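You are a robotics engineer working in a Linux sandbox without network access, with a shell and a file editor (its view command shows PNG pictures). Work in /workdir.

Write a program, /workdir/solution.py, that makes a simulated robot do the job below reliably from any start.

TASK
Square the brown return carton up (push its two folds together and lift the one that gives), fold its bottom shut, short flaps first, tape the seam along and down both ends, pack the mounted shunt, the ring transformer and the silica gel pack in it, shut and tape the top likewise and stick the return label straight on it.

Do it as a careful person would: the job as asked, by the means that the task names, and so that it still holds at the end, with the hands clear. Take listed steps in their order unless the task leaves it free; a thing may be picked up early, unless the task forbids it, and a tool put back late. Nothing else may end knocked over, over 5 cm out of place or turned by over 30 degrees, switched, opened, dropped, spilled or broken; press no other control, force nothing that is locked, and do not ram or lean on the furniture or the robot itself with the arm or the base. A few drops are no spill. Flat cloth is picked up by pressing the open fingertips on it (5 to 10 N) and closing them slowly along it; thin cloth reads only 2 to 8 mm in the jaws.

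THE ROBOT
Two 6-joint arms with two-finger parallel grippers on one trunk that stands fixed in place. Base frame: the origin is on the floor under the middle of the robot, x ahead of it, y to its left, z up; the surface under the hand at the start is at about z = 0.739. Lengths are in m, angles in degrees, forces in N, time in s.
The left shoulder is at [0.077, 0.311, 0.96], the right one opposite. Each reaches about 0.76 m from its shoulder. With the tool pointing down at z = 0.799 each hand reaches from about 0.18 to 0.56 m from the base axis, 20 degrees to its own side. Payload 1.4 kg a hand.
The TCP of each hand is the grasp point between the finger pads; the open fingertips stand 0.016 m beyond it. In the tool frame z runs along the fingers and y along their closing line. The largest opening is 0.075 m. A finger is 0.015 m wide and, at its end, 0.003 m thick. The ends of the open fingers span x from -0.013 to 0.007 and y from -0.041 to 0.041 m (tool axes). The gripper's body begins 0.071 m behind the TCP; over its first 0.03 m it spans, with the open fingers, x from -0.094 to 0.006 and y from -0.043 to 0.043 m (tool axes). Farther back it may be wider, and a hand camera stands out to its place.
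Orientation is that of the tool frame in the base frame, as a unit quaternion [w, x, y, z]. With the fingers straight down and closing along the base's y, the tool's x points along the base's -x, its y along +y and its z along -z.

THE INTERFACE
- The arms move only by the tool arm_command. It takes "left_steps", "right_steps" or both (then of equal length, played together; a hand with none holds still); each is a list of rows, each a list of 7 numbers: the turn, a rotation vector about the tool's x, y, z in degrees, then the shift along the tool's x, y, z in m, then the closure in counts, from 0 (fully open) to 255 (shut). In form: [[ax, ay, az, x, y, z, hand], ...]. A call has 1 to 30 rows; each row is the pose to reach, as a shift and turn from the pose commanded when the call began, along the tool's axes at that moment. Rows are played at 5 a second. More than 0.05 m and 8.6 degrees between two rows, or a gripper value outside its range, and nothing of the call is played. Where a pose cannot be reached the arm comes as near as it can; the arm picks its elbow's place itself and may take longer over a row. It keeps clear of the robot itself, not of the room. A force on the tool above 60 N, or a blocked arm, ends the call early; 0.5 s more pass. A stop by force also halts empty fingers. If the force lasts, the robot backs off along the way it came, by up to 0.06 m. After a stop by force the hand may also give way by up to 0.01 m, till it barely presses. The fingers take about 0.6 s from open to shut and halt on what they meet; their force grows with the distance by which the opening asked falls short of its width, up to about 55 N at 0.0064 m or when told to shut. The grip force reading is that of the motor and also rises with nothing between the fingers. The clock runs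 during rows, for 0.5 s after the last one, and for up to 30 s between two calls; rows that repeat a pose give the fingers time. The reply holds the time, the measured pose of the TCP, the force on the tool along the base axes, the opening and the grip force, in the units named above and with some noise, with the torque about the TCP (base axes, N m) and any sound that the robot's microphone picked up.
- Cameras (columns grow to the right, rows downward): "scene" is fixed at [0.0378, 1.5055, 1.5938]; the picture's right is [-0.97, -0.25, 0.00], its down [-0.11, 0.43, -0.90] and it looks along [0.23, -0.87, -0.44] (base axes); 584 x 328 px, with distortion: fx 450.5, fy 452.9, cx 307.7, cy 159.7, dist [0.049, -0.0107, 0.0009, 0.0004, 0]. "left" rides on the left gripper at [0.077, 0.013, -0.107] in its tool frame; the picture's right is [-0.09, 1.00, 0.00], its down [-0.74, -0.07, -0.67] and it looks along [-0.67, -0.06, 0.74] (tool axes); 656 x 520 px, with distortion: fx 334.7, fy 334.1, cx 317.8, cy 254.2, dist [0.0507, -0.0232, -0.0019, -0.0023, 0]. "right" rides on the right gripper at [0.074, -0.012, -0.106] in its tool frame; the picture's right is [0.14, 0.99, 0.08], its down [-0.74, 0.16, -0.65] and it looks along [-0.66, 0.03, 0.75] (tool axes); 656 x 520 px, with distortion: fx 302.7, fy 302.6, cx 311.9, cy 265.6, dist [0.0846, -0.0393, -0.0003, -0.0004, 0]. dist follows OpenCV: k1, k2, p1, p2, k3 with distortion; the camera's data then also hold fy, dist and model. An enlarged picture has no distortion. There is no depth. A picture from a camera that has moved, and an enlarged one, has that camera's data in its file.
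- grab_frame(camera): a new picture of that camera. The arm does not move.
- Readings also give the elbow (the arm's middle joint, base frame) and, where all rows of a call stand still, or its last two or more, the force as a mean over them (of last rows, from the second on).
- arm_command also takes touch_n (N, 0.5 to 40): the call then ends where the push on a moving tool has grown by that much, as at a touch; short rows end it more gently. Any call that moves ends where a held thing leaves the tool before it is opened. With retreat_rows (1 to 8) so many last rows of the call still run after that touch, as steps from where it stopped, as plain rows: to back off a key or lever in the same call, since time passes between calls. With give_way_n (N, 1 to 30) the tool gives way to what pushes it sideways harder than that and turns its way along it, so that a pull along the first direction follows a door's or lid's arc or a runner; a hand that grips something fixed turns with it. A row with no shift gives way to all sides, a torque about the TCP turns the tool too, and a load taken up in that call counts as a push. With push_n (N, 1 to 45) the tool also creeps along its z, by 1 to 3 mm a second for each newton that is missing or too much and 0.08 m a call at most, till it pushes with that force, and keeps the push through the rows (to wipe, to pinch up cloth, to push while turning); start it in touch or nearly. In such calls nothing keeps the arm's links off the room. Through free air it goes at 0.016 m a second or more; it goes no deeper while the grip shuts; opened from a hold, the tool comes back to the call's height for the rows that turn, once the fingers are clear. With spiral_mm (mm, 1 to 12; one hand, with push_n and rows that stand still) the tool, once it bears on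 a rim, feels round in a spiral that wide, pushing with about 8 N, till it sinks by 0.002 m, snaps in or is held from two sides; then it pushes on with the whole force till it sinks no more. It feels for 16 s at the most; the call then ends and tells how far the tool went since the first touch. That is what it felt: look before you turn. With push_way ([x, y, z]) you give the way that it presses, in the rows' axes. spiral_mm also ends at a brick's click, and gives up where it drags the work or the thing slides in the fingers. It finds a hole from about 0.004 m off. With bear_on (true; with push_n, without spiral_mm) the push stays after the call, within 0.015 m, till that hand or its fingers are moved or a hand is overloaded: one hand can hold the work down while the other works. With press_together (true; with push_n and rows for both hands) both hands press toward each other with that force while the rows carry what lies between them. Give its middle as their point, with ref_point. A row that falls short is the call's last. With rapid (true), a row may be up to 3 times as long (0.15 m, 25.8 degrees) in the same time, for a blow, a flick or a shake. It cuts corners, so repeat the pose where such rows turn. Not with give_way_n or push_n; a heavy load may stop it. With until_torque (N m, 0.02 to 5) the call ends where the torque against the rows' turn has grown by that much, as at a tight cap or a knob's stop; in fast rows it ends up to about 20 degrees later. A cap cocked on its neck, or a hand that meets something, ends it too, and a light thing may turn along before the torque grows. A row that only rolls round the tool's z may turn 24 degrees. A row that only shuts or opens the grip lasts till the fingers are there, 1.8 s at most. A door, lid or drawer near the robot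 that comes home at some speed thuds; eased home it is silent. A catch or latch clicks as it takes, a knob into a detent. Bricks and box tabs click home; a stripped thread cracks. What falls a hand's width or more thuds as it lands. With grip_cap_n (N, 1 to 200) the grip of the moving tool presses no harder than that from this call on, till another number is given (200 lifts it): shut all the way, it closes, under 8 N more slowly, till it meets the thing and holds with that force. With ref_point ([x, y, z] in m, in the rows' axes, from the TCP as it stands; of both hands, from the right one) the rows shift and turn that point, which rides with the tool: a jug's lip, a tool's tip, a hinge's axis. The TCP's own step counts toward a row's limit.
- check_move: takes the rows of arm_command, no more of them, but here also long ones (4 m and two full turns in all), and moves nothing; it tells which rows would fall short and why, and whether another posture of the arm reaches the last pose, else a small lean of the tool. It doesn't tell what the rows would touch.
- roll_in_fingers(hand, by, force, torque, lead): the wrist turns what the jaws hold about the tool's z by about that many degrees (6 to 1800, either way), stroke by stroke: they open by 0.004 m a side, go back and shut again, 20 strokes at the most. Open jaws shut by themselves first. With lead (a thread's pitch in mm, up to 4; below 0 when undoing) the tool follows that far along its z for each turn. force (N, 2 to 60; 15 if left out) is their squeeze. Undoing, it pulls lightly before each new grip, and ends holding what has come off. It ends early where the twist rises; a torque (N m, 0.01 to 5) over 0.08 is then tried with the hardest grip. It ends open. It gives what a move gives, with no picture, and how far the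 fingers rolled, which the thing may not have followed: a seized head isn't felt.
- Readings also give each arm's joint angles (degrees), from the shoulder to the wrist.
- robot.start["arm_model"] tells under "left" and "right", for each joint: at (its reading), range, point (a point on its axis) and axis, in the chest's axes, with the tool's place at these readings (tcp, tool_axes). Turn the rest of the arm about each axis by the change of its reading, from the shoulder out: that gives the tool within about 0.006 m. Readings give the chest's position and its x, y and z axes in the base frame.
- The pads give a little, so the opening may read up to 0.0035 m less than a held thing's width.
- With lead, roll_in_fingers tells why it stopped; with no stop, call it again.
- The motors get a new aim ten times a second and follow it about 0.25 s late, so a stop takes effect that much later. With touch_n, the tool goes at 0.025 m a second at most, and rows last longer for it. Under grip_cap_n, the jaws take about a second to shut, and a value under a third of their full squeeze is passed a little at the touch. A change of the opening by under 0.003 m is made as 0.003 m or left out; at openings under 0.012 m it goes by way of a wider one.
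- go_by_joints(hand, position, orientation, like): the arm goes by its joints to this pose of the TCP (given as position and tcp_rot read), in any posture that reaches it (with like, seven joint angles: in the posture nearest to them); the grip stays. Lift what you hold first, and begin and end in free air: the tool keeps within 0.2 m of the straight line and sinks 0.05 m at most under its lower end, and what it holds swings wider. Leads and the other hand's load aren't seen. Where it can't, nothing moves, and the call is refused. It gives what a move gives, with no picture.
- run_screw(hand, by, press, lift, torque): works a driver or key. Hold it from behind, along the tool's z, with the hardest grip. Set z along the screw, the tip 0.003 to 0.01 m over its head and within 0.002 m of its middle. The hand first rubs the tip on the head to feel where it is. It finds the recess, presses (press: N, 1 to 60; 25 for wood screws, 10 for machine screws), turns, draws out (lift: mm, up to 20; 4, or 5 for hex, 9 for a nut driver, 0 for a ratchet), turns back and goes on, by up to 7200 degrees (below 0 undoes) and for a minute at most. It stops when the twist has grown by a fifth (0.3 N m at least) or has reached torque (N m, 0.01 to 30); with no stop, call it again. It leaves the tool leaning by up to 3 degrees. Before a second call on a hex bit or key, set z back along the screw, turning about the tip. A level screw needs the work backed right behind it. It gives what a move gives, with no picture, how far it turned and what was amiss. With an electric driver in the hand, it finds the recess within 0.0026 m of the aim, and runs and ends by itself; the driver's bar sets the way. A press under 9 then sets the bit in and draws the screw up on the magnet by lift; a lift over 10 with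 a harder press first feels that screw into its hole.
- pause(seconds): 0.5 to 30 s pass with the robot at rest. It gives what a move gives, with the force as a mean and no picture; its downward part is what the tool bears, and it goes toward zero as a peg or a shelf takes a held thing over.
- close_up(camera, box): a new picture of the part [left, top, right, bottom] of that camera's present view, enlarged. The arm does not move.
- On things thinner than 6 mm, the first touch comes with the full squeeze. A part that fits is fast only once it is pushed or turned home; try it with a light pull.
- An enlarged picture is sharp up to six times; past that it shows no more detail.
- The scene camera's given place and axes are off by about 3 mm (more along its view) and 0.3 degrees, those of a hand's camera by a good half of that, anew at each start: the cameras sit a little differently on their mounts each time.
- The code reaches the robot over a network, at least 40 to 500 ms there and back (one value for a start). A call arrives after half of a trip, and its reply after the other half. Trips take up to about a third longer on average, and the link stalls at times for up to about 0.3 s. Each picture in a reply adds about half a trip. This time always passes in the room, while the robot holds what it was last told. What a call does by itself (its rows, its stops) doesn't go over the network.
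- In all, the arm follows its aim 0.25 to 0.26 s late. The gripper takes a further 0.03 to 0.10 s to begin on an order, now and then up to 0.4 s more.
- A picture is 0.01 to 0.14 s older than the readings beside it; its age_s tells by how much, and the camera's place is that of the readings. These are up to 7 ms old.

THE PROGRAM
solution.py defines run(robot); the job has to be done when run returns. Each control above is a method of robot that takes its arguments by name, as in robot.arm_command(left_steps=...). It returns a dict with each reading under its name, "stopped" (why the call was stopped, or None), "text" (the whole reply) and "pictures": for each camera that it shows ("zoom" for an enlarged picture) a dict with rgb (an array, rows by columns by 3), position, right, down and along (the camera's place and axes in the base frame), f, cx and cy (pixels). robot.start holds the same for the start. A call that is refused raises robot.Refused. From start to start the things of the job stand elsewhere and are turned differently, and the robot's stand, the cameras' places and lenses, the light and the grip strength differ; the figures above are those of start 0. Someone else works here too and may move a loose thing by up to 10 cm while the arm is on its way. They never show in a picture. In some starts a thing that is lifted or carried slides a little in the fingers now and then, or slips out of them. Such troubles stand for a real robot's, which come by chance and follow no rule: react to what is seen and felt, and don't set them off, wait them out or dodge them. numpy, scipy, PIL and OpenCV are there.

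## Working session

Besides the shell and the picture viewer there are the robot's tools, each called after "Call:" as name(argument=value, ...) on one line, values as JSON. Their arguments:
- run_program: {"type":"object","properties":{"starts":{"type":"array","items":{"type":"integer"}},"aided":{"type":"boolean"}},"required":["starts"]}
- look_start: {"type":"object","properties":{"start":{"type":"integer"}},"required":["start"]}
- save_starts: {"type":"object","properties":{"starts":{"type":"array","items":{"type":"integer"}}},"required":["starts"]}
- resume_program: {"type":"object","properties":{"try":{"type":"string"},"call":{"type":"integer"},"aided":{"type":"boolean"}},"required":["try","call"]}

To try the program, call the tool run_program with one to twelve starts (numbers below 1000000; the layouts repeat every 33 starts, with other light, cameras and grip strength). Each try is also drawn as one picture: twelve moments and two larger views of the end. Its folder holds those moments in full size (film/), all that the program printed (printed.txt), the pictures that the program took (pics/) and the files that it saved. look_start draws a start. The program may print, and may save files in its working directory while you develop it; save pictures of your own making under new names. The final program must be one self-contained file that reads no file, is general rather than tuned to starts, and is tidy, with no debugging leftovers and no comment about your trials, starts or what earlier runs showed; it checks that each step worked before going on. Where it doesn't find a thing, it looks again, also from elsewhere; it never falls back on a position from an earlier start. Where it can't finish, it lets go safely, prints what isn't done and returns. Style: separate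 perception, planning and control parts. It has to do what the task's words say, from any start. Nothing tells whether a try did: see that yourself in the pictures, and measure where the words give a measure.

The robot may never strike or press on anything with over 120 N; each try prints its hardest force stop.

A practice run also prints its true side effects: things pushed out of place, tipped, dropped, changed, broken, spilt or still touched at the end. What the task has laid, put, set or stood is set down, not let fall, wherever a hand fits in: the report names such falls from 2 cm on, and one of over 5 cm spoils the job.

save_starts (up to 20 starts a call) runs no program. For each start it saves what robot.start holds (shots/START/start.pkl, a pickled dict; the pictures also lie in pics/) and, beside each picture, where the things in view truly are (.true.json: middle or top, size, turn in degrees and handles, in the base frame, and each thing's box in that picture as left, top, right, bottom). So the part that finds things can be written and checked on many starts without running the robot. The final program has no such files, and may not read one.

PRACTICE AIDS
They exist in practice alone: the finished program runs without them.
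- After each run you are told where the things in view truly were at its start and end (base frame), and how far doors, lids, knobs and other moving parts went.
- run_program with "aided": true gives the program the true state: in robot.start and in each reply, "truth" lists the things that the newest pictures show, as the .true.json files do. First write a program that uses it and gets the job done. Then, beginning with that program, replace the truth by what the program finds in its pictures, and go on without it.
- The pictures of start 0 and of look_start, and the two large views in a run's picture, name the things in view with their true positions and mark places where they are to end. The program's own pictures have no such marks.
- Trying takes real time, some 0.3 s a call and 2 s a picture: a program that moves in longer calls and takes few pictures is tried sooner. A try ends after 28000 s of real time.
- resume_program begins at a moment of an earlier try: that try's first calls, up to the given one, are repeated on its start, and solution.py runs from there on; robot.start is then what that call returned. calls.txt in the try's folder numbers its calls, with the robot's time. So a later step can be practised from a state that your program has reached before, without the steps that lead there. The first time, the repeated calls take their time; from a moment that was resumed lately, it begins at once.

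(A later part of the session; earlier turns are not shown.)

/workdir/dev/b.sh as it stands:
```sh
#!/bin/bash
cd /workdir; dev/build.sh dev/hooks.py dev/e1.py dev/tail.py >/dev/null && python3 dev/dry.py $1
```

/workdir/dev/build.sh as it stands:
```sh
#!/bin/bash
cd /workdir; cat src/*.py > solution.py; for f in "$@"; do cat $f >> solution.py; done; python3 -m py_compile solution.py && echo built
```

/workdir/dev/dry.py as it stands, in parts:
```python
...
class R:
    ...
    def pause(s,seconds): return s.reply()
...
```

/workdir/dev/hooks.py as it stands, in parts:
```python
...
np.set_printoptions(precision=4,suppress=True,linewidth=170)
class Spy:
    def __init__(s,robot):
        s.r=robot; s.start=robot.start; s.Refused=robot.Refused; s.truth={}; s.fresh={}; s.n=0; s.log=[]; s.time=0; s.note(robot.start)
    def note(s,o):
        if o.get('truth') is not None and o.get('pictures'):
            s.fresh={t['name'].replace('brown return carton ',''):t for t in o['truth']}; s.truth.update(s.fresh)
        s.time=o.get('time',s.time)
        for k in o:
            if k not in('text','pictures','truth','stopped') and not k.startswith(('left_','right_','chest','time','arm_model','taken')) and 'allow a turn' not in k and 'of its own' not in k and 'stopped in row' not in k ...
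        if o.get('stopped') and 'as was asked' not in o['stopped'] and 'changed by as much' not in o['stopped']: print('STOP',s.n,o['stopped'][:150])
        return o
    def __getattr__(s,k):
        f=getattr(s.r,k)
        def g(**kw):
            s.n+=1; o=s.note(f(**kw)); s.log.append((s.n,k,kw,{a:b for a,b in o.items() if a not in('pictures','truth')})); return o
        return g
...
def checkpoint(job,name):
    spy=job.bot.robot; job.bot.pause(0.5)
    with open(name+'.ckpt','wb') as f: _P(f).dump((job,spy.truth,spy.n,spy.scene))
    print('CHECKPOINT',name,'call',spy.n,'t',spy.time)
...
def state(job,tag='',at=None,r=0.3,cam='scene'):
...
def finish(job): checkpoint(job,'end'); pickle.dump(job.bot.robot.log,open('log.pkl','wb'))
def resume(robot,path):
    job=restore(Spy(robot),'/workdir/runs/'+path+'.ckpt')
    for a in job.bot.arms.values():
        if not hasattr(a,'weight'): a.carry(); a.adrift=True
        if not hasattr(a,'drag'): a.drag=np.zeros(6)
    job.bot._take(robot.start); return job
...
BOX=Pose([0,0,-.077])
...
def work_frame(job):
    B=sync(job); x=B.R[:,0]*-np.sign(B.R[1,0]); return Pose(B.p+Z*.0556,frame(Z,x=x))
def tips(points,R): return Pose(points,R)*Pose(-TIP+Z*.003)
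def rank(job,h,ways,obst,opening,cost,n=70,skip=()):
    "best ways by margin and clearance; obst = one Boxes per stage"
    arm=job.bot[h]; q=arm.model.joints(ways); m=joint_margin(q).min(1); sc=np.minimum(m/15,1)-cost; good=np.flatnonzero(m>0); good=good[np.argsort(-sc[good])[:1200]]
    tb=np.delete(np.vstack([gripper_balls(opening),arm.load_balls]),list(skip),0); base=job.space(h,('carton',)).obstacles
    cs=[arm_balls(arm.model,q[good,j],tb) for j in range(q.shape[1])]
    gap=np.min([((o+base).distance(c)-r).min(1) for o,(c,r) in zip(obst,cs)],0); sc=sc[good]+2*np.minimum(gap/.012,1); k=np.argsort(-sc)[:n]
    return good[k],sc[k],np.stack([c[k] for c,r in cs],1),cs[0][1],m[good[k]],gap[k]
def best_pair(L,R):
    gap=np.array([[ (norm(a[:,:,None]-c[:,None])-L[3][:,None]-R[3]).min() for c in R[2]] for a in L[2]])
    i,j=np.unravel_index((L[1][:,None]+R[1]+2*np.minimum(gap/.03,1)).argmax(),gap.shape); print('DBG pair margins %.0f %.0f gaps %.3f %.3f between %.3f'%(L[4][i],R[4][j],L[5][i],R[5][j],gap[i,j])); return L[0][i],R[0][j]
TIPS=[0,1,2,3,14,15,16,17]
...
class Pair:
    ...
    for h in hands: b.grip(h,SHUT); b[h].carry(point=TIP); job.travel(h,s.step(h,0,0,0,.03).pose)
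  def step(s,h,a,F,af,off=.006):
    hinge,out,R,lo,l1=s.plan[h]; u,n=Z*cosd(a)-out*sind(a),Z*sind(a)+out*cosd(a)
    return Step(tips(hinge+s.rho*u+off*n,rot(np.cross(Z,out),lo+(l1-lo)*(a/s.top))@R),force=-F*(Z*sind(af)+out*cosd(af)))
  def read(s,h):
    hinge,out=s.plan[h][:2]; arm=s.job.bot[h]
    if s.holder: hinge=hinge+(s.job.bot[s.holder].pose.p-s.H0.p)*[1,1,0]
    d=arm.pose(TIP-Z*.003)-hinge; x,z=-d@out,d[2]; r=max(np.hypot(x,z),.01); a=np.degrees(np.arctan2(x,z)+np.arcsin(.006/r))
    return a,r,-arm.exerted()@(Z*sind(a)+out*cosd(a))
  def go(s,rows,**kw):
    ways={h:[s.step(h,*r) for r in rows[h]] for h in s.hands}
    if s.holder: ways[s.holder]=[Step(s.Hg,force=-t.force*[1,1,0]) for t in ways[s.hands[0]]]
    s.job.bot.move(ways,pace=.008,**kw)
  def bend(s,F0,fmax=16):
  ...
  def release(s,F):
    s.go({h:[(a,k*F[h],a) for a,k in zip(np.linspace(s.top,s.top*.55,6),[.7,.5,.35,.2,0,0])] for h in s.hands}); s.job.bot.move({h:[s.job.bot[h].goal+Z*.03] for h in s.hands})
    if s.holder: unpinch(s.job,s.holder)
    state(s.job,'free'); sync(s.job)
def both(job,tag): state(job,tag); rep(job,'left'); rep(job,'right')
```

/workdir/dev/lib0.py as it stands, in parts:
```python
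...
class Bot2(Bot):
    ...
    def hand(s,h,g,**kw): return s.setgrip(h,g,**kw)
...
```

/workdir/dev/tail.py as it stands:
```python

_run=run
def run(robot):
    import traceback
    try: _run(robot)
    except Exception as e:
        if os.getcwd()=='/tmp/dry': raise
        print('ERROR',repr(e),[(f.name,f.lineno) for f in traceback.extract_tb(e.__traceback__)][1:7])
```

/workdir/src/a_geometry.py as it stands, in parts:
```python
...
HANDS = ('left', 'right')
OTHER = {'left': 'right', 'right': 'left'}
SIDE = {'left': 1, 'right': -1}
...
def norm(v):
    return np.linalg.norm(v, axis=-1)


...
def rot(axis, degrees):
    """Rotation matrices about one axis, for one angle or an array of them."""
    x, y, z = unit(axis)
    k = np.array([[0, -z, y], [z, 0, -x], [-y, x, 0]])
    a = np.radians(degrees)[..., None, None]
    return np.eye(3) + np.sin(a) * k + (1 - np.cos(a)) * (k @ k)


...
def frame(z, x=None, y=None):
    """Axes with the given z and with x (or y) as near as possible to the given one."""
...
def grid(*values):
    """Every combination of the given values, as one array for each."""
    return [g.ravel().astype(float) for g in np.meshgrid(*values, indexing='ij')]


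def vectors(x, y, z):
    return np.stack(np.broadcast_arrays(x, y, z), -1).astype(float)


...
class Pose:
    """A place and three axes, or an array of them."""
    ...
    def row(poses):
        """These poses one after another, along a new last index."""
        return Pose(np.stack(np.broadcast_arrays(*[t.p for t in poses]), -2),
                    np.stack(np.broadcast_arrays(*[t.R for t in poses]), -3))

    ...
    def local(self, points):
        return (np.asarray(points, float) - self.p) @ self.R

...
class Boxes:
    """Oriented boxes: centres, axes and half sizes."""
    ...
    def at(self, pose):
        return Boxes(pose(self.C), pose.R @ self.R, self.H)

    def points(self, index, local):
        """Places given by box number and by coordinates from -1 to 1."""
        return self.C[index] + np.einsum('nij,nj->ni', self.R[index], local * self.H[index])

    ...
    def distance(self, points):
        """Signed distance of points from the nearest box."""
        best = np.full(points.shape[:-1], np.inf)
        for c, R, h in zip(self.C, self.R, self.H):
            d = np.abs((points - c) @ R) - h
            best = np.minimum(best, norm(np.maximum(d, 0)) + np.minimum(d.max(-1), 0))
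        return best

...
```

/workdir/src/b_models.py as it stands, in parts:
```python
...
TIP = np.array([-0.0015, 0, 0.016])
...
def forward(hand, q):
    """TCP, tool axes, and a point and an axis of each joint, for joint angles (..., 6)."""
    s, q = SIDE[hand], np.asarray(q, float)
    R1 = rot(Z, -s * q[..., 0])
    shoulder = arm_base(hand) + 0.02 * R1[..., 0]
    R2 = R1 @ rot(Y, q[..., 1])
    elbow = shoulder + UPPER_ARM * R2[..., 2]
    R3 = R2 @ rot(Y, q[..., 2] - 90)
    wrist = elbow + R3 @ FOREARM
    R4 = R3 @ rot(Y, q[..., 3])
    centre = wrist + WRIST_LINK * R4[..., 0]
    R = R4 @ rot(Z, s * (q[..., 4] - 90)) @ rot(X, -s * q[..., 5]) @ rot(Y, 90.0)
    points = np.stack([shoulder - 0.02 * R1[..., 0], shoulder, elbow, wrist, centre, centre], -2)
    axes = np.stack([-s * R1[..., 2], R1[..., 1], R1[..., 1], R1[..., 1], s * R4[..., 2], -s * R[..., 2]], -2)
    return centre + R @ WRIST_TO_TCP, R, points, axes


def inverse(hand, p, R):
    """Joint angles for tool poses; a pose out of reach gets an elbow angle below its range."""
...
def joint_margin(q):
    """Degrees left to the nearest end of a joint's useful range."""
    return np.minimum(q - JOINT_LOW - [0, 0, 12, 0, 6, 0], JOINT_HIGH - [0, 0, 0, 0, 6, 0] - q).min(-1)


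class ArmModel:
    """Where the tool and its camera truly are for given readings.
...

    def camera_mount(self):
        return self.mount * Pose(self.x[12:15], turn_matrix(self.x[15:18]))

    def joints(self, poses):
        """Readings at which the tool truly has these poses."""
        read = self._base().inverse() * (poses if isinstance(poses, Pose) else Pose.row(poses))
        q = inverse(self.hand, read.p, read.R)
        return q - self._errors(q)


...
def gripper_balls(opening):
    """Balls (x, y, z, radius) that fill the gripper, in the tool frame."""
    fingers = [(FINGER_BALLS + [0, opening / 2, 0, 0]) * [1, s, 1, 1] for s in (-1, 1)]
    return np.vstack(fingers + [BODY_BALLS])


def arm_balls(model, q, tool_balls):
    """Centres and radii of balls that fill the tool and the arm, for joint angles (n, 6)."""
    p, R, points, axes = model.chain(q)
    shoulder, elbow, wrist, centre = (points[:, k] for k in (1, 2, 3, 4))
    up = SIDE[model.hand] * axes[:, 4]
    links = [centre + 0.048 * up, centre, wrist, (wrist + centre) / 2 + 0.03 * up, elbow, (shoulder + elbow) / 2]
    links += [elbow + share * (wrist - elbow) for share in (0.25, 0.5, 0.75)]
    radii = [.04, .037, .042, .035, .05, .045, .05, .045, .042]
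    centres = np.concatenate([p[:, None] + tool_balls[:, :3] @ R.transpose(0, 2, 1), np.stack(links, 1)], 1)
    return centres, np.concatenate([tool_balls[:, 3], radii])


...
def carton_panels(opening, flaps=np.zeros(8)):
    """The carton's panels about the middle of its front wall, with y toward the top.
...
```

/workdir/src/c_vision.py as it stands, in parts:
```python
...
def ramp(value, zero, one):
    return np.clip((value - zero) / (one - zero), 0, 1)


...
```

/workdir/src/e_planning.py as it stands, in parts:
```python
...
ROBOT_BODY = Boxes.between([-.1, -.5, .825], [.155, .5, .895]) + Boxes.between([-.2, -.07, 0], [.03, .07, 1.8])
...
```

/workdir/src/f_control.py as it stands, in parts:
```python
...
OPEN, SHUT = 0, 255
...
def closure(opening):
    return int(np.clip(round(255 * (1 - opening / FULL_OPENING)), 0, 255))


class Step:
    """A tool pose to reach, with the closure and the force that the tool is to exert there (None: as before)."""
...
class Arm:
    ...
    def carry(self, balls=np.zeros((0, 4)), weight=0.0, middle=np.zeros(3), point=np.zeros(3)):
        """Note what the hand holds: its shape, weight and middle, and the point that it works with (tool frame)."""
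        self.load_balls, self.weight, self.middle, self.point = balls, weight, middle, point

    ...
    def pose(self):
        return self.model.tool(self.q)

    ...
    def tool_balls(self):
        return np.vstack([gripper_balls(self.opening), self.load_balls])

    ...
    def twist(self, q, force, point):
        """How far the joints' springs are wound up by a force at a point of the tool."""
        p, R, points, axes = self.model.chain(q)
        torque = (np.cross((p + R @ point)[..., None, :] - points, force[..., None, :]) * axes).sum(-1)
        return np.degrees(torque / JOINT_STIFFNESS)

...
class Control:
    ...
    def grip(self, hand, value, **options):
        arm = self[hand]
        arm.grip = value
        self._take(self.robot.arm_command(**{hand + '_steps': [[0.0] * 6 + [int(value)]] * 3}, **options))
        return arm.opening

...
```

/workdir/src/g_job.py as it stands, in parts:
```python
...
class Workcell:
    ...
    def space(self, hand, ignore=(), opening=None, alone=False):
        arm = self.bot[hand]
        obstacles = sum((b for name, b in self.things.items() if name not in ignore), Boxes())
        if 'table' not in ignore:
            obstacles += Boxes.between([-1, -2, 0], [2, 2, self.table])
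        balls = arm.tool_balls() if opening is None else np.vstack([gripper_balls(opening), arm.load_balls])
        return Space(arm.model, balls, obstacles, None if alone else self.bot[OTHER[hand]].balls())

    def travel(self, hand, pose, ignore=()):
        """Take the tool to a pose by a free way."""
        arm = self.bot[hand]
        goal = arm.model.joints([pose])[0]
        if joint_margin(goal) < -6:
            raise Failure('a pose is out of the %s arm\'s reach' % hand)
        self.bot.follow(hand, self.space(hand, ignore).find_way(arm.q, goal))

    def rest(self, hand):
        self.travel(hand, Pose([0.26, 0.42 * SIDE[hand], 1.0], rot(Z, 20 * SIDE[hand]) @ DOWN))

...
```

```bash
cd /workdir
cat >> src/e_planning.py <<'E'

def ball_gaps(a, b):
    """Least distance between two sets of balls, for any leading indices."""
    square = (a[0] ** 2).sum(-1)[..., None] + (b[0] ** 2).sum(-1)[..., None, :] - 2 * a[0] @ np.swapaxes(b[0], -1, -2)
    return (np.sqrt(np.maximum(square, 0)) - a[1][:, None] - b[1]).min((-1, -2))


def merit(value, enough):
    """Up to 1 for a margin that is large enough, and far below 0 for one that is used up."""
    return np.minimum(value / enough, 1) + 3 * np.minimum(value / enough - 0.2, 0)


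class Options:
    """The best of many ways (n x m poses) that one hand could take.

    The whole arm keeps clear of `room`. All of it but the last `bare` metres of the fingers keeps clear of `work`,
    which is given once or for each of the m stages. `forces` are those that the tool is to exert at the stages."""

    def __init__(self, arm, ways, room, work=Boxes(), cost=0.0, opening=0.0, forces=np.zeros(3), bare=0.035, keep=50):
        q = arm.model.joints(ways)
        asked = q + arm.twist(q, np.asarray(forces), arm.point) + arm.twist(q, arm.weight * Z, arm.middle)
        jump = np.abs(np.diff(q, axis=1, prepend=q[:, :1])).max(2)
        margin = np.min([joint_margin(q), joint_margin(asked), 75 - jump], (0, 2))
        score = merit(margin, 15) - cost
        best = np.argsort(-score)[:max(1, min(15 * keep, (margin > 0).sum()))]
        tool = np.vstack([gripper_balls(opening), arm.load_balls])
        centres, radii = arm_balls(arm.model, q[best], tool)
        counted = np.ones(len(radii), bool)
        counted[:len(tool)] = tool[:, 2] < TIP[2] - bare
        counted[len(tool) - len(arm.load_balls):len(tool)] = bare == 0
        stages = [work] * q.shape[1] if isinstance(work, Boxes) else work
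        work_gap = np.min([(w.distance(centres[:, k, counted]) - radii[counted]).min(1) for k, w in enumerate(stages)], 0)
        room_gap = ((room + ROBOT_BODY).distance(centres) - radii).min((1, 2))
        score = score[best] + 2 * merit(room_gap, 0.025) + 2 * merit(work_gap, 0.012)
        kept = np.argsort(-score)[:keep]
        self.index, self.score, self.ways = best[kept], score[kept], ways[best[kept]]
        self.margins = np.column_stack([margin[self.index], 1e3 * room_gap[kept], 1e3 * work_gap[kept]])
        self.true = centres[kept], radii
        self.told = arm_balls(arm.model.as_read(), asked[self.index], gripper_balls(opening))

    @classmethod
    def staying(cls, arm, forces=np.zeros((1, 3))):
        return cls(arm, Pose.row([arm.goal] * len(forces))[None], Boxes(), opening=arm.opening, forces=arm.force + forces)

    def beside(self, other):
        """The best pair of ways for both hands: its score and its rank among the options of each hand."""
        gaps = np.array([np.minimum(ball_gaps((self.true[0][k], self.true[1]), other.true),
                                    ball_gaps((self.told[0][k], self.told[1]), other.told) - 0.01).min(1)
                         for k in range(len(self.index))])
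        score = self.score[:, None] + other.score + 2 * merit(gaps, 0.02)
        i, j = np.unravel_index(score.argmax(), score.shape)
        trace('DBG pair', self.margins[i].round(), other.margins[j].round(), round(gaps[i, j], 3))
        return score[i, j], i, j

E
python3 - <<'E'
s=open('src/b_models.py').read()
s=s.replace("""    def camera_mount(self):""","""    def as_read(self):
        \"\"\"The arm as the robot itself takes it to be.\"\"\"
        model = ArmModel(self.hand, self.mount)
        model.x = 0 * self.x
        return model

    def camera_mount(self):""")
s=s.replace("for joint angles (n, 6).","for joint angles (..., 6).").replace("(points[:, k] for k","(points[..., k, :] for k").replace("axes[:, 4]","axes[..., 4, :]")
s=s.replace("np.concatenate([p[:, None] + tool_balls[:, :3] @ R.transpose(0, 2, 1), np.stack(links, 1)], 1)","np.concatenate([p[..., None, :] + tool_balls[:, :3] @ np.swapaxes(R, -1, -2), np.stack(links, -2)], -2)")
open('src/b_models.py','w').write(s)
s=open('dev/hooks.py').read()
s=s.replace("class Spy:","trace=print\nclass Spy:").replace("and 'stopped in row' not in k:","and 'stopped in row' not in k and 'stops so far' not in k and k not in s.__dict__.setdefault('said',{}) and not s.said.update({k:1}):")
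a=s.index('def rank('); b=s.index('def both')
s=s[:a]+'''def room(job,ignore=('carton',)): return job.space('left',ignore).obstacles
def pinch_up(job,h,panel,toward,move=None):
    "pinch a standing flap from above near its end, and move the carton"
    b=job.bot; P=job.things['carton']; c=P.C[panel]; x=P.R[panel][:,0]; x=x*np.sign(x@toward); up=P.R[panel][:,1]; up=up*np.sign(up[2]); n=np.cross(up,x); move=Pose() if move is None else move
    sg,ln,d=grid((0,180),range(-20,61,10),(.05,.07,.085)); G=Pose(c+up*.018+d[:,None]*x,rot(n,ln)@frame(-up,y=n)@rot(Z,sg)); ways=Pose.row([G+Z*.05,G,move*G,move*G+Z*.05]); b[h].carry()
    o=Options(b[h],ways,room(job),P[[k for k in range(12) if k!=panel]],abs(ln-45)/60+abs(d-.085)*10,.04,bare=0); k=o.index[0]; print('DBG hold',sg[k],ln[k],d[k],o.margins[0].round())
    b.grip(h,closure(.04)); job.travel(h,ways[k][0]); b.go(h,G[k],pace=.01); print(b.grip(h,SHUT))
    if norm(ways[k][2].p-G[k].p)>.01:
        b[h].carry(weight=1.3,middle=G[k].local(P.C.mean(0))); b.go(h,G[k]+Z*.02,ways[k][2]+Z*.02,ways[k][2]); b[h].carry(); b.go(h,ways[k][2])
def unpinch(job,h):
    b=job.bot; b.grip(h,closure(.035)); b[h].carry(); b.go(h,Step(b[h].goal+Z*.05,force=0*X))
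class Pair:
  def __init__(s,job,W,short,top,rho=.06,hands=HANDS,F=5.,w=.07,shift=0*X):
    s.job,s.rho,s.top,s.hands=job,rho,top,hands; b=job.bot; s.plan={}; A=np.r_[0,np.linspace(0,top,6)]; rk=[]
    sp,lo,l1=grid((0,180),range(-10,61,5),range(-25,50,5)); s.holder=OTHER[hands[0]] if len(hands)==1 else None
    for h in hands:
        out=W.R@(-X*SIDE[h] if short else Y*SIDE[h]); hinge=W.p+out*(.112 if short else .077)-Z*.004*short+shift
        s.plan[h]=hinge,out,frame(-Z,x=out)@rot(Z,sp),lo,l1; b[h].carry(point=TIP)
        obst=[carton_panels(90,[0]*4+([0,a,0,a] if short else [a,90,a,90])).at(W*Pose(-Z*.0556,rot(X,90.))*BOX) for a in A]
        st=[s.step(h,a,F*(i>0),a,.03 if i==0 else .006) for i,a in enumerate(A)]; Fs=np.array([t.force for t in st])
        rk.append(Options(b[h],Pose.row([t.pose for t in st]),room(job),obst,abs(lo-l1)/200,w,Fs))
    if s.holder:
        s.H0=b[s.holder].pose; s.Hg=b[s.holder].goal; b[s.holder].carry(point=s.H0.local(hinge+.04*Z)); rk.append(Options.staying(b[s.holder],-Fs*[1,1,0]))
    for h,o,i in zip(hands,rk,rk[0].beside(rk[1])[1:]):
        k=o.index[i]; hinge,out,R,_,_=s.plan[h]; s.plan[h]=hinge,out,R[k],lo[k],l1[k]; print('DBG',sp[k],lo[k],l1[k])
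    for h in hands: b.grip(h,closure(w)); job.travel(h,s.step(h,0,0,0,.03).pose)
'''+s[s.index('  def step(s,h,a,F,af'):]
open('dev/hooks.py','w').write(s)
E
cat > dev/e1.py <<'E'
def run(robot):
    job=resume(robot,'033_start9/end'); b=job.bot
    for h in ('right','left'):
        if h=='left': job.rest(h)
        state(job); W=work_frame(job); W1=Pose([.43,0,W.p[2]],rot(Z,-90.)); pinch_up(job,OTHER[h],4,W.R[:,0]*SIDE[h],W1*W.inverse() if h=='right' else None)
        if h=='right': fake(job,W1*W.inverse())
        state(job); W=work_frame(job)
        p=Pair(job,W,1,152,hands=(h,),shift=-W.R[:,1]*.018); F=p.bend(4.5); b.pause(3); p.release(F)
        checkpoint(job,h)
    finish(job)
E
cat >> dev/hooks.py <<'E'
def fake(job,move):
    if os.getcwd()=='/tmp/dry': job.gauge=move*job.gauge
E
time dev/b.sh
```

```text
DBG hold 180.0 50.0 0.05 [ 47. 136.  13.]
DBG pair [ 15. 112.  -5.] [ 47. 151.  inf] 0.031
DBG 0.0 30.0 25.0
DBG hold 180.0 40.0 0.07 [ 47. 152.  15.]
DBG pair [ 16. 132.  -5.] [ 45. 152.  inf] 0.051
DBG 0.0 35.0 25.0
DRY OK t=80
real	0m1.420s
user	0m1.530s
sys	0m0.075s
```

```bash
cd /workdir && python3 - <<'E'
s=open('dev/hooks.py').read()
s=s.replace("-Z*.004*short+shift\n","-Z*.004*short; s.shift=shift\n").replace("return Step(tips(hinge+s.rho*u+off*n,","return Step(tips(hinge+s.rho*u+off*n+s.shift*(.2+.8*ramp(a,110,50)),").replace("w=.07,","w=.075,")
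open('dev/hooks.py','w').write(s)
E
sed -i 's/\*\.018)/*.02)/' dev/e1.py; dev/b.sh
```

```text
DBG hold 180.0 50.0 0.05 [ 47. 136.  13.]
DBG pair [ 15. 112.   0.] [ 46. 151.  inf] 0.027
DBG 0.0 30.0 20.0
DBG hold 180.0 40.0 0.07 [ 47. 152.  15.]
DBG pair [ 16. 132.   0.] [ 44. 152.  inf] 0.047
DBG 0.0 35.0 20.0
DRY OK t=79
```

Call:
resume_program(try="runs/033_start9", call=124, aided=true)

```text
start 9: the program ran to its end; ended at 421 s after 60 calls; force stops 0; side effects: none; picture: runs/040_start9/film.png
truly, at the start (base frame, m): brown return carton middle [0.489, 0.125, 0.747], turned -80.0 degrees; mounted shunt middle [0.491, 0.417, 0.76], turned -88.0 degrees; brown return carton inside top [0.441, 0.117, 0.824], turned -80.0 degrees; ring transformer middle [0.707, 0.185, 0.764], turned -98.0 degrees; silica gel pack middle [0.705, 0.329, 0.761], turned 49.0 degrees; return label middle [0.583, -0.429, 0.821], turned -127.0 degrees; brown return carton back bottom flap middle [0.423, -0.038, 0.757], turned to 0.0 degrees (shut 90.0, open 0.0); brown return carton left bottom flap middle [0.395, 0.145, 0.754], turned to 0.0 degrees (shut 90.0, open 0.0); brown return carton front bottom flap middle [0.397, 0.109, 0.747], turned to 0.0 degrees (shut 90.0, open 0.0); brown return carton back wall middle [0.515, -0.022, 0.757], turned to 178.0 degrees (shut 90.0, open 0.0); brown return carton left wall middle [0.483, 0.16, 0.754], turned to 2.0 degrees (shut 90.0, open 0.0); brown return carton left top flap middle [0.572, 0.175, 0.754], turned to 0.0 degrees (shut 90.0, open 0.0); brown return carton back top flap middle [0.608, -0.006, 0.757], turned to 0.0 degrees (shut 90.0, open 0.0); brown return carton front top flap middle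 [0.582, 0.142, 0.747], turned to 0.0 degrees (shut 90.0, open 0.0); red tape gun middle [0.594, -0.266, 0.775], turned -14.0 degrees
truly, at the end (base frame, m): brown return carton middle [0.351, 0.016, 0.877], turned -89.0 degrees; mounted shunt middle [0.491, 0.417, 0.76], turned -88.0 degrees; brown return carton inside top [0.428, 0.017, 0.927], turned -89.0 degrees; ring transformer middle [0.707, 0.185, 0.764], turned -98.0 degrees; silica gel pack middle [0.705, 0.329, 0.761], turned 49.0 degrees; return label middle [0.583, -0.429, 0.821], turned -127.0 degrees; brown return carton left bottom flap middle [0.427, 0.091, 0.927], turned to 92.9 degrees (shut 90.0, open 0.0); brown return carton front bottom flap middle [0.352, 0.016, 0.971], turned to 0.5 degrees (shut 90.0, open 0.0); brown return carton back bottom flap middle [0.505, 0.02, 0.971], turned to 0.1 degrees (shut 90.0, open 0.0); brown return carton left wall middle [0.427, 0.13, 0.877], turned to 90.4 degrees (shut 90.0, open 0.0); brown return carton right bottom flap middle [0.429, -0.056, 0.926], turned to 94.7 degrees (shut 90.0, open 0.0); brown return carton back wall middle [0.505, 0.02, 0.877], turned to 89.6 degrees (shut 90.0, open 0.0); brown return carton right wall middle [0.43, -0.094, 0.877], turned to 90.4 degrees (shut 90.0, open 0.0); brown return carton left top flap middle [0.427, 0.13, 0.787], turned to 0.0 degrees (shut 90.0, open 0.0); brown return carton front top flap middle [0.352, 0.016, 0.783], turned to 0.9 degrees (shut 90.0, open 0.0); brown return carton back top flap middle [0.504, 0.02, 0.783], turned to 1.4 degrees (shut 90.0, open 0.0)
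truly, parts that move: brown return carton back bottom flap turns from 90 (shut) to 0 (open) degrees: 0 at the start, 0 to 0.1 on the way, 0.1 at the end; brown return carton left bottom flap turns from 90 (shut) to 0 (open) degrees: 0 at the start, 0 to 156.5 on the way, 92.9 at the end; brown return carton front bottom flap turns from 90 (shut) to 0 (open) degrees: 0 at the start, -0.7 to 0.6 on the way, 0.5 at the end; brown return carton back wall turns from 90 (shut) to 0 (open) degrees: 178 at the start, 88.8 to 178 on the way, 89.6 at the end; brown return carton left wall turns from 90 (shut) to 0 (open) degrees: 2 at the start, 2 to 91.2 on the way, 90.4 at the end; brown return carton left top flap turns from 90 (shut) to 0 (open) degrees: 0 at the start, 0 to 0 on the way, 0 at the end; brown return carton back top flap turns from 90 (shut) to 0 (open) degrees: 0 at the start, 0 to 3.2 on the way, 1.4 at the end; brown return carton front top flap turns from 90 (shut) to 0 (open) degrees: 0 at the start, 0 to 1.4 on the way, 0.9 at the end
STATE  [0.38, -0.018, 0.877] -49.0 90 Bb=0.1 Fb=0.0 Lb=0.4 Rb=0.0 Bt=0.0 Ft=1.4 Rt=-0.0 Bw=94.9 Lw=85.1 Rw=85.1
DBG hold 180.0 20.0 0.05 [  6. 135.   3.]
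0.0026
STATE  [0.353, 0.013, 0.879] -89.0 91 Bb=0.1 Fb=-0.6 Lb=0.4 Rb=0.0 Bt=0.2 Ft=1.4 Lt=0.0 Bw=95.1 Lw=84.9 Rw=84.9
DBG pair [ 22. 111.  -0.] [ 15. 144.  inf] -0.002
DBG 0.0 55.0 20.0
[(15, 4.5, 20, 65, 3)]
[(37, 3.8, 38, 62, 5)]
STATE [(55, 3.7, 53, 63, 6)] [0.353, 0.016, 0.878] -90.0 90 Bb=0.1 Fb=-0.0 Lb=0.4 Rb=45.0 Ft=1.4 Lt=0.0 Rt=-0.0 Bw=89.4 Lw=90.6 Rw=90.6
[(70, 4.0, 60, 61, 10)]
[(77, 5.3, 68, 60, 10)]
STATE [(85, 6.5, 86, 59, 6)] [0.355, 0.017, 0.878] -90.0 90 Bb=0.1 Fb=-0.5 Lb=0.4 Rb=87.5 Bt=2.8 Ft=1.1 Rt=-0.0 Bw=90.4 Lw=89.6 Rw=89.6
[(103, 6.3, 112, 61, 3)]
[(129, 5.2, 142, 58, 3)]
STATE [(152, 3.4, 155, 59, 4)] [0.353, 0.017, 0.878] -89.0 90 Bb=0.1 Fb=0.5 Lb=0.4 Rb=159.1 Bt=1.7 Ft=1.0 Rt=-0.0 Bw=92.2 Lw=87.8 Rw=87.8
STATE bent [0.353, 0.017, 0.878] -89.0 90 Bb=0.1 Fb=0.5 Lb=0.4 Rb=159.1 Bt=1.7 Ft=1.0 Rt=-0.0 Bw=92.2 Lw=87.8 Rw=87.8
STATE free [0.352, 0.017, 0.877] -89.0 90 Bb=0.1 Fb=0.5 Lb=0.4 Rb=94.8 Bt=1.4 Ft=1.0 Rt=-0.0 Bw=92.3 Lw=87.7 Rw=87.7
CHECKPOINT right call 154 t 366.2
STATE  [0.352, 0.017, 0.877] -89.0 90 Bb=0.1 Fb=0.5 Lb=0.4 Rb=94.8 Bt=1.4 Ft=1.0 Rt=-0.0 Bw=92.3 Lw=87.7 Rw=87.7
DBG hold 180.0 50.0 0.085 [ 32. 152.  47.]
0.0026
STATE  [0.351, 0.017, 0.877] -89.0 90 Bb=0.1 Fb=0.3 Lb=0.4 Rb=94.7 Bt=1.4 Ft=1.0 Rt=-0.0 Bw=92.6 Lw=87.4 Rw=87.4
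DBG pair [ 16. 129.   0.] [ 29. 152.  inf] 0.052
DBG 0.0 35.0 20.0
[(15, 4.5, 18, 64, 4)]
[(35, 4.1, 39, 63, 3)]
STATE [(56, 3.6, 55, 61, 5)] [0.351, 0.017, 0.877] -89.0 90 Bb=0.1 Fb=0.1 Lb=54.7 Rb=94.7 Ft=1.0 Lt=0.0 Rt=-0.0 Bw=92.5 Lw=87.5 Rw=87.5
[(72, 3.8, 65, 59, 8)]
[(82, 4.7, 71, 58, 13)]
STATE [(88, 6.0, 98, 55, 3)] [0.352, 0.016, 0.877] -89.0 90 Bb=0.1 Fb=-0.0 Lb=104.7 Rb=94.7 Bt=1.5 Ft=0.9 Lt=0.0 Bw=91.8 Lw=88.2 Rw=88.2
[(115, 4.7, 122, 60, 3)]
[(139, 3.9, 145, 57, 3)]
STATE [(152, 3.1, 158, 58, 1)] [0.351, 0.016, 0.877] -89.0 90 Bb=0.1 Fb=0.5 Lb=155.7 Rb=94.7 Bt=1.4 Ft=0.9 Lt=0.0 Bw=89.5 Lw=90.5 Rw=90.5
STATE bent [0.351, 0.016, 0.877] -89.0 90 Bb=0.1 Fb=0.5 Lb=155.8 Rb=94.7 Bt=1.4 Ft=0.9 Lt=0.0 Bw=89.5 Lw=90.5 Rw=90.5
STATE free [0.351, 0.016, 0.877] -89.0 90 Bb=0.1 Fb=0.5 Lb=92.9 Rb=94.7 Bt=1.4 Ft=0.9 Lt=0.0 Bw=89.6 Lw=90.4 Rw=90.4
CHECKPOINT left call 183 t 419.4
CHECKPOINT end call 184 t 420.7
```

```bash
cd /workdir
cat > dev/t.py <<'E'
exec(open('/workdir/dev/d.py').read())
ROL=np.array([.1415,-.0505,0])
def gun_at(x,z,t):  # seam frame: x travel, z up, origin top centre
    return Pose([x,0,z],rot(Y,float(t))@np.column_stack([-Z,-X,Y]))*Pose(-ROL)
def path(t0,t1,t2): return Pose.row([gun_at(*a) for a in [(-.15,-.05,t0),(-.126,-.05,t0),(-.126,.012,t0),(0,.012,(t0+t1)/2),(.126,.012,t1),(.126,-.07,t1),(.14,-.07,t2)]])
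lam,gx,sg=grid((-30,-15,0,15,30,45,55),(-.05,-.09),(0,180))
H=Pose(vectors(gx,-.0175,0),frame(-Z,x=-X)@rot(Y,-lam)@rot(Z,sg))
for sched in ((25,50,20),):
  P=path(*sched)
  for x,y in ((.36,0),(.42,0),(.42,-.08),(.42,.08),(.48,0)):
    row='%.2f %5.2f'%(x,y)
    for yaw in (90,120,135,150,165,180,195,210):
        m=[]
        for top in (.929,.857):
            T=(Pose([x,y,top],rot(Z,float(yaw)))*P)[None]*H[:,None]; m.append(joint_margin(inverse('right',T.p,T.R)).min(1))
        m=np.min(m,0); a=np.where(sg==0,m,-999).argmax(); c=np.where(sg==180,m,-999).argmax()
        row+=' |%d: A%3d(%d) B%3d(%d)'%(yaw,m[a],lam[a],m[c],lam[c])
    print(row)
E
python3 dev/t.py
```

```text
0.36  0.00 |90: A-33(-15) B-17(-15) |120: A-38(-15) B 21(0) |135: A-42(0) B 25(0) |150: A-42(0) B 31(15) |165: A-39(15) B 30(30) |180: A-25(30) B 24(45) |195: A -4(45) B  8(55) |210: A -2(45) B-15(30)
0.42  0.00 |90: A-27(-15) B-12(-15) |120: A-39(-15) B 28(0) |135: A-42(0) B 30(15) |150: A-42(0) B 38(15) |165: A-34(30) B 32(30) |180: A-16(45) B 12(30) |195: A  1(15) B -2(15) |210: A-36(55) B-37(45)
0.42 -0.08 |90: A-31(-15) B 12(0) |120: A-42(0) B 26(0) |135: A-42(0) B 31(15) |150: A-40(15) B 31(30) |165: A-27(30) B 26(45) |180: A -5(45) B 11(55) |195: A  3(30) B  0(30) |210: A-29(55) B-33(55)
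0.42  0.08 |90: A-24(-15) B-33(-30) |120: A-36(-15) B 28(0) |135: A-41(-15) B 37(0) |150: A-42(0) B 41(15) |165: A-39(15) B 37(15) |180: A-24(45) B 16(30) |195: A-14(15) B  2(15) |210: A-46(30) B-46(15)
0.48  0.00 |90: A-29(-15) B-18(-15) |120: A-40(-15) B 35(0) |135: A-42(0) B 38(15) |150: A-40(15) B 39(15) |165: A-29(30) B 26(30) |180: A-11(30) B  3(15) |195: A-33(15) B -6(0) |210: A-59(55) B-59(55)
```

```bash
cd /workdir && python3 - <<'E'
s=open('dev/t.py').read(); s=s[:s.index('lam,gx')]
open('dev/t.py','w').write(s+'''
lam,gx=grid(range(-30,61,5),(-.04,-.08,-.12))
H=Pose(vectors(gx,-.0175,0),frame(-Z,x=-X)@rot(Y,-lam))
for sched in ((25,50,20),(35,50,35)):
  P=path(*sched); print(sched)
  for x,y in ((.36,0),(.42,0),(.36,-.1),(.42,-.1),(.42,-.2),(.48,-.1),(.48,-.25)):
    best=[]
    for yaw in range(160,240,5):
        q=np.concatenate([inverse('right',T.p,T.R) for top in (.929,.857) for T in [(Pose([x,y,top],rot(Z,float(yaw)))*P)[None]*H[:,None]]],1)
        m=joint_margin(q).min(1); a=m.argmax(); best.append((round(m[a]),yaw,lam[a],gx[a],q[a].min(0).round(),q[a].max(0).round()))
    print(x,y,*max(best,key=lambda b:b[0]))
''')
E
python3 dev/t.py
```

```text
(25, 50, 20)
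0.36 0 5 205 20.0 -0.04 [ 15. -36.  46.  -4.  14.  61.] [ 22.  52. 170.  73.  19.  82.]
0.42 0 3 195 10.0 -0.04 [ 18. -30.  49. -81.  11. 102.] [ 22.  59. 170.  45.  16. 114.]
0.36 -0.1 0 190 40.0 -0.04 [-10. -87.  76.  31.  28.  62.] [  8.  25. 175.  80.  39.  88.]
0.42 -0.1 6 190 45.0 -0.08 [ -6. -78.  42.  38.  34.  71.] [  8.  33. 169.  82.  44.  88.]
0.42 -0.2 2 175 45.0 -0.04 [-29. -77.  67.  33.  30.  59.] [ -7.  28. 173.  79.  44.  87.]
0.48 -0.1 1 180 15.0 -0.04 [  3. -36.  50. -75.  17. 100.] [  9.  55. 174.  49.  23. 110.]
0.48 -0.25 7 170 30.0 -0.04 [-29. -36.  37.  16.  19.  51.] [-15.  50. 167.  81.  28.  80.]
(35, 50, 35)
0.36 0 11 210 30.0 -0.04 [  7. -30.  66.  26.  19.  38.] [ 23.  41. 162.  74.  27.  77.]
0.42 0 14 205 55.0 -0.12 [ 14. -72.  48.  38.  47.  81.] [ 23.  26. 161.  73.  54.  88.]
0.36 -0.1 0 190 40.0 -0.04 [-10. -87.  97.  14.  28.  62.] [  8.  17. 175.  80.  39.  88.]
0.42 -0.1 9 195 40.0 -0.04 [-14. -39.  72.  28.  25.  41.] [  8.  33. 166.  77.  36.  80.]
0.42 -0.2 2 175 45.0 -0.04 [-29. -77.  91.  18.  30.  59.] [ -8.  18. 173.  79.  43.  87.]
0.48 -0.1 14 195 45.0 -0.08 [-14. -37.  43.  35.  28.  49.] [  7.  37. 160.  74.  41.  80.]
0.48 -0.25 12 180 60.0 -0.04 [-41. -45.  63.  32.  36.  44.] [-10.  28. 163.  76.  55.  80.]
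```

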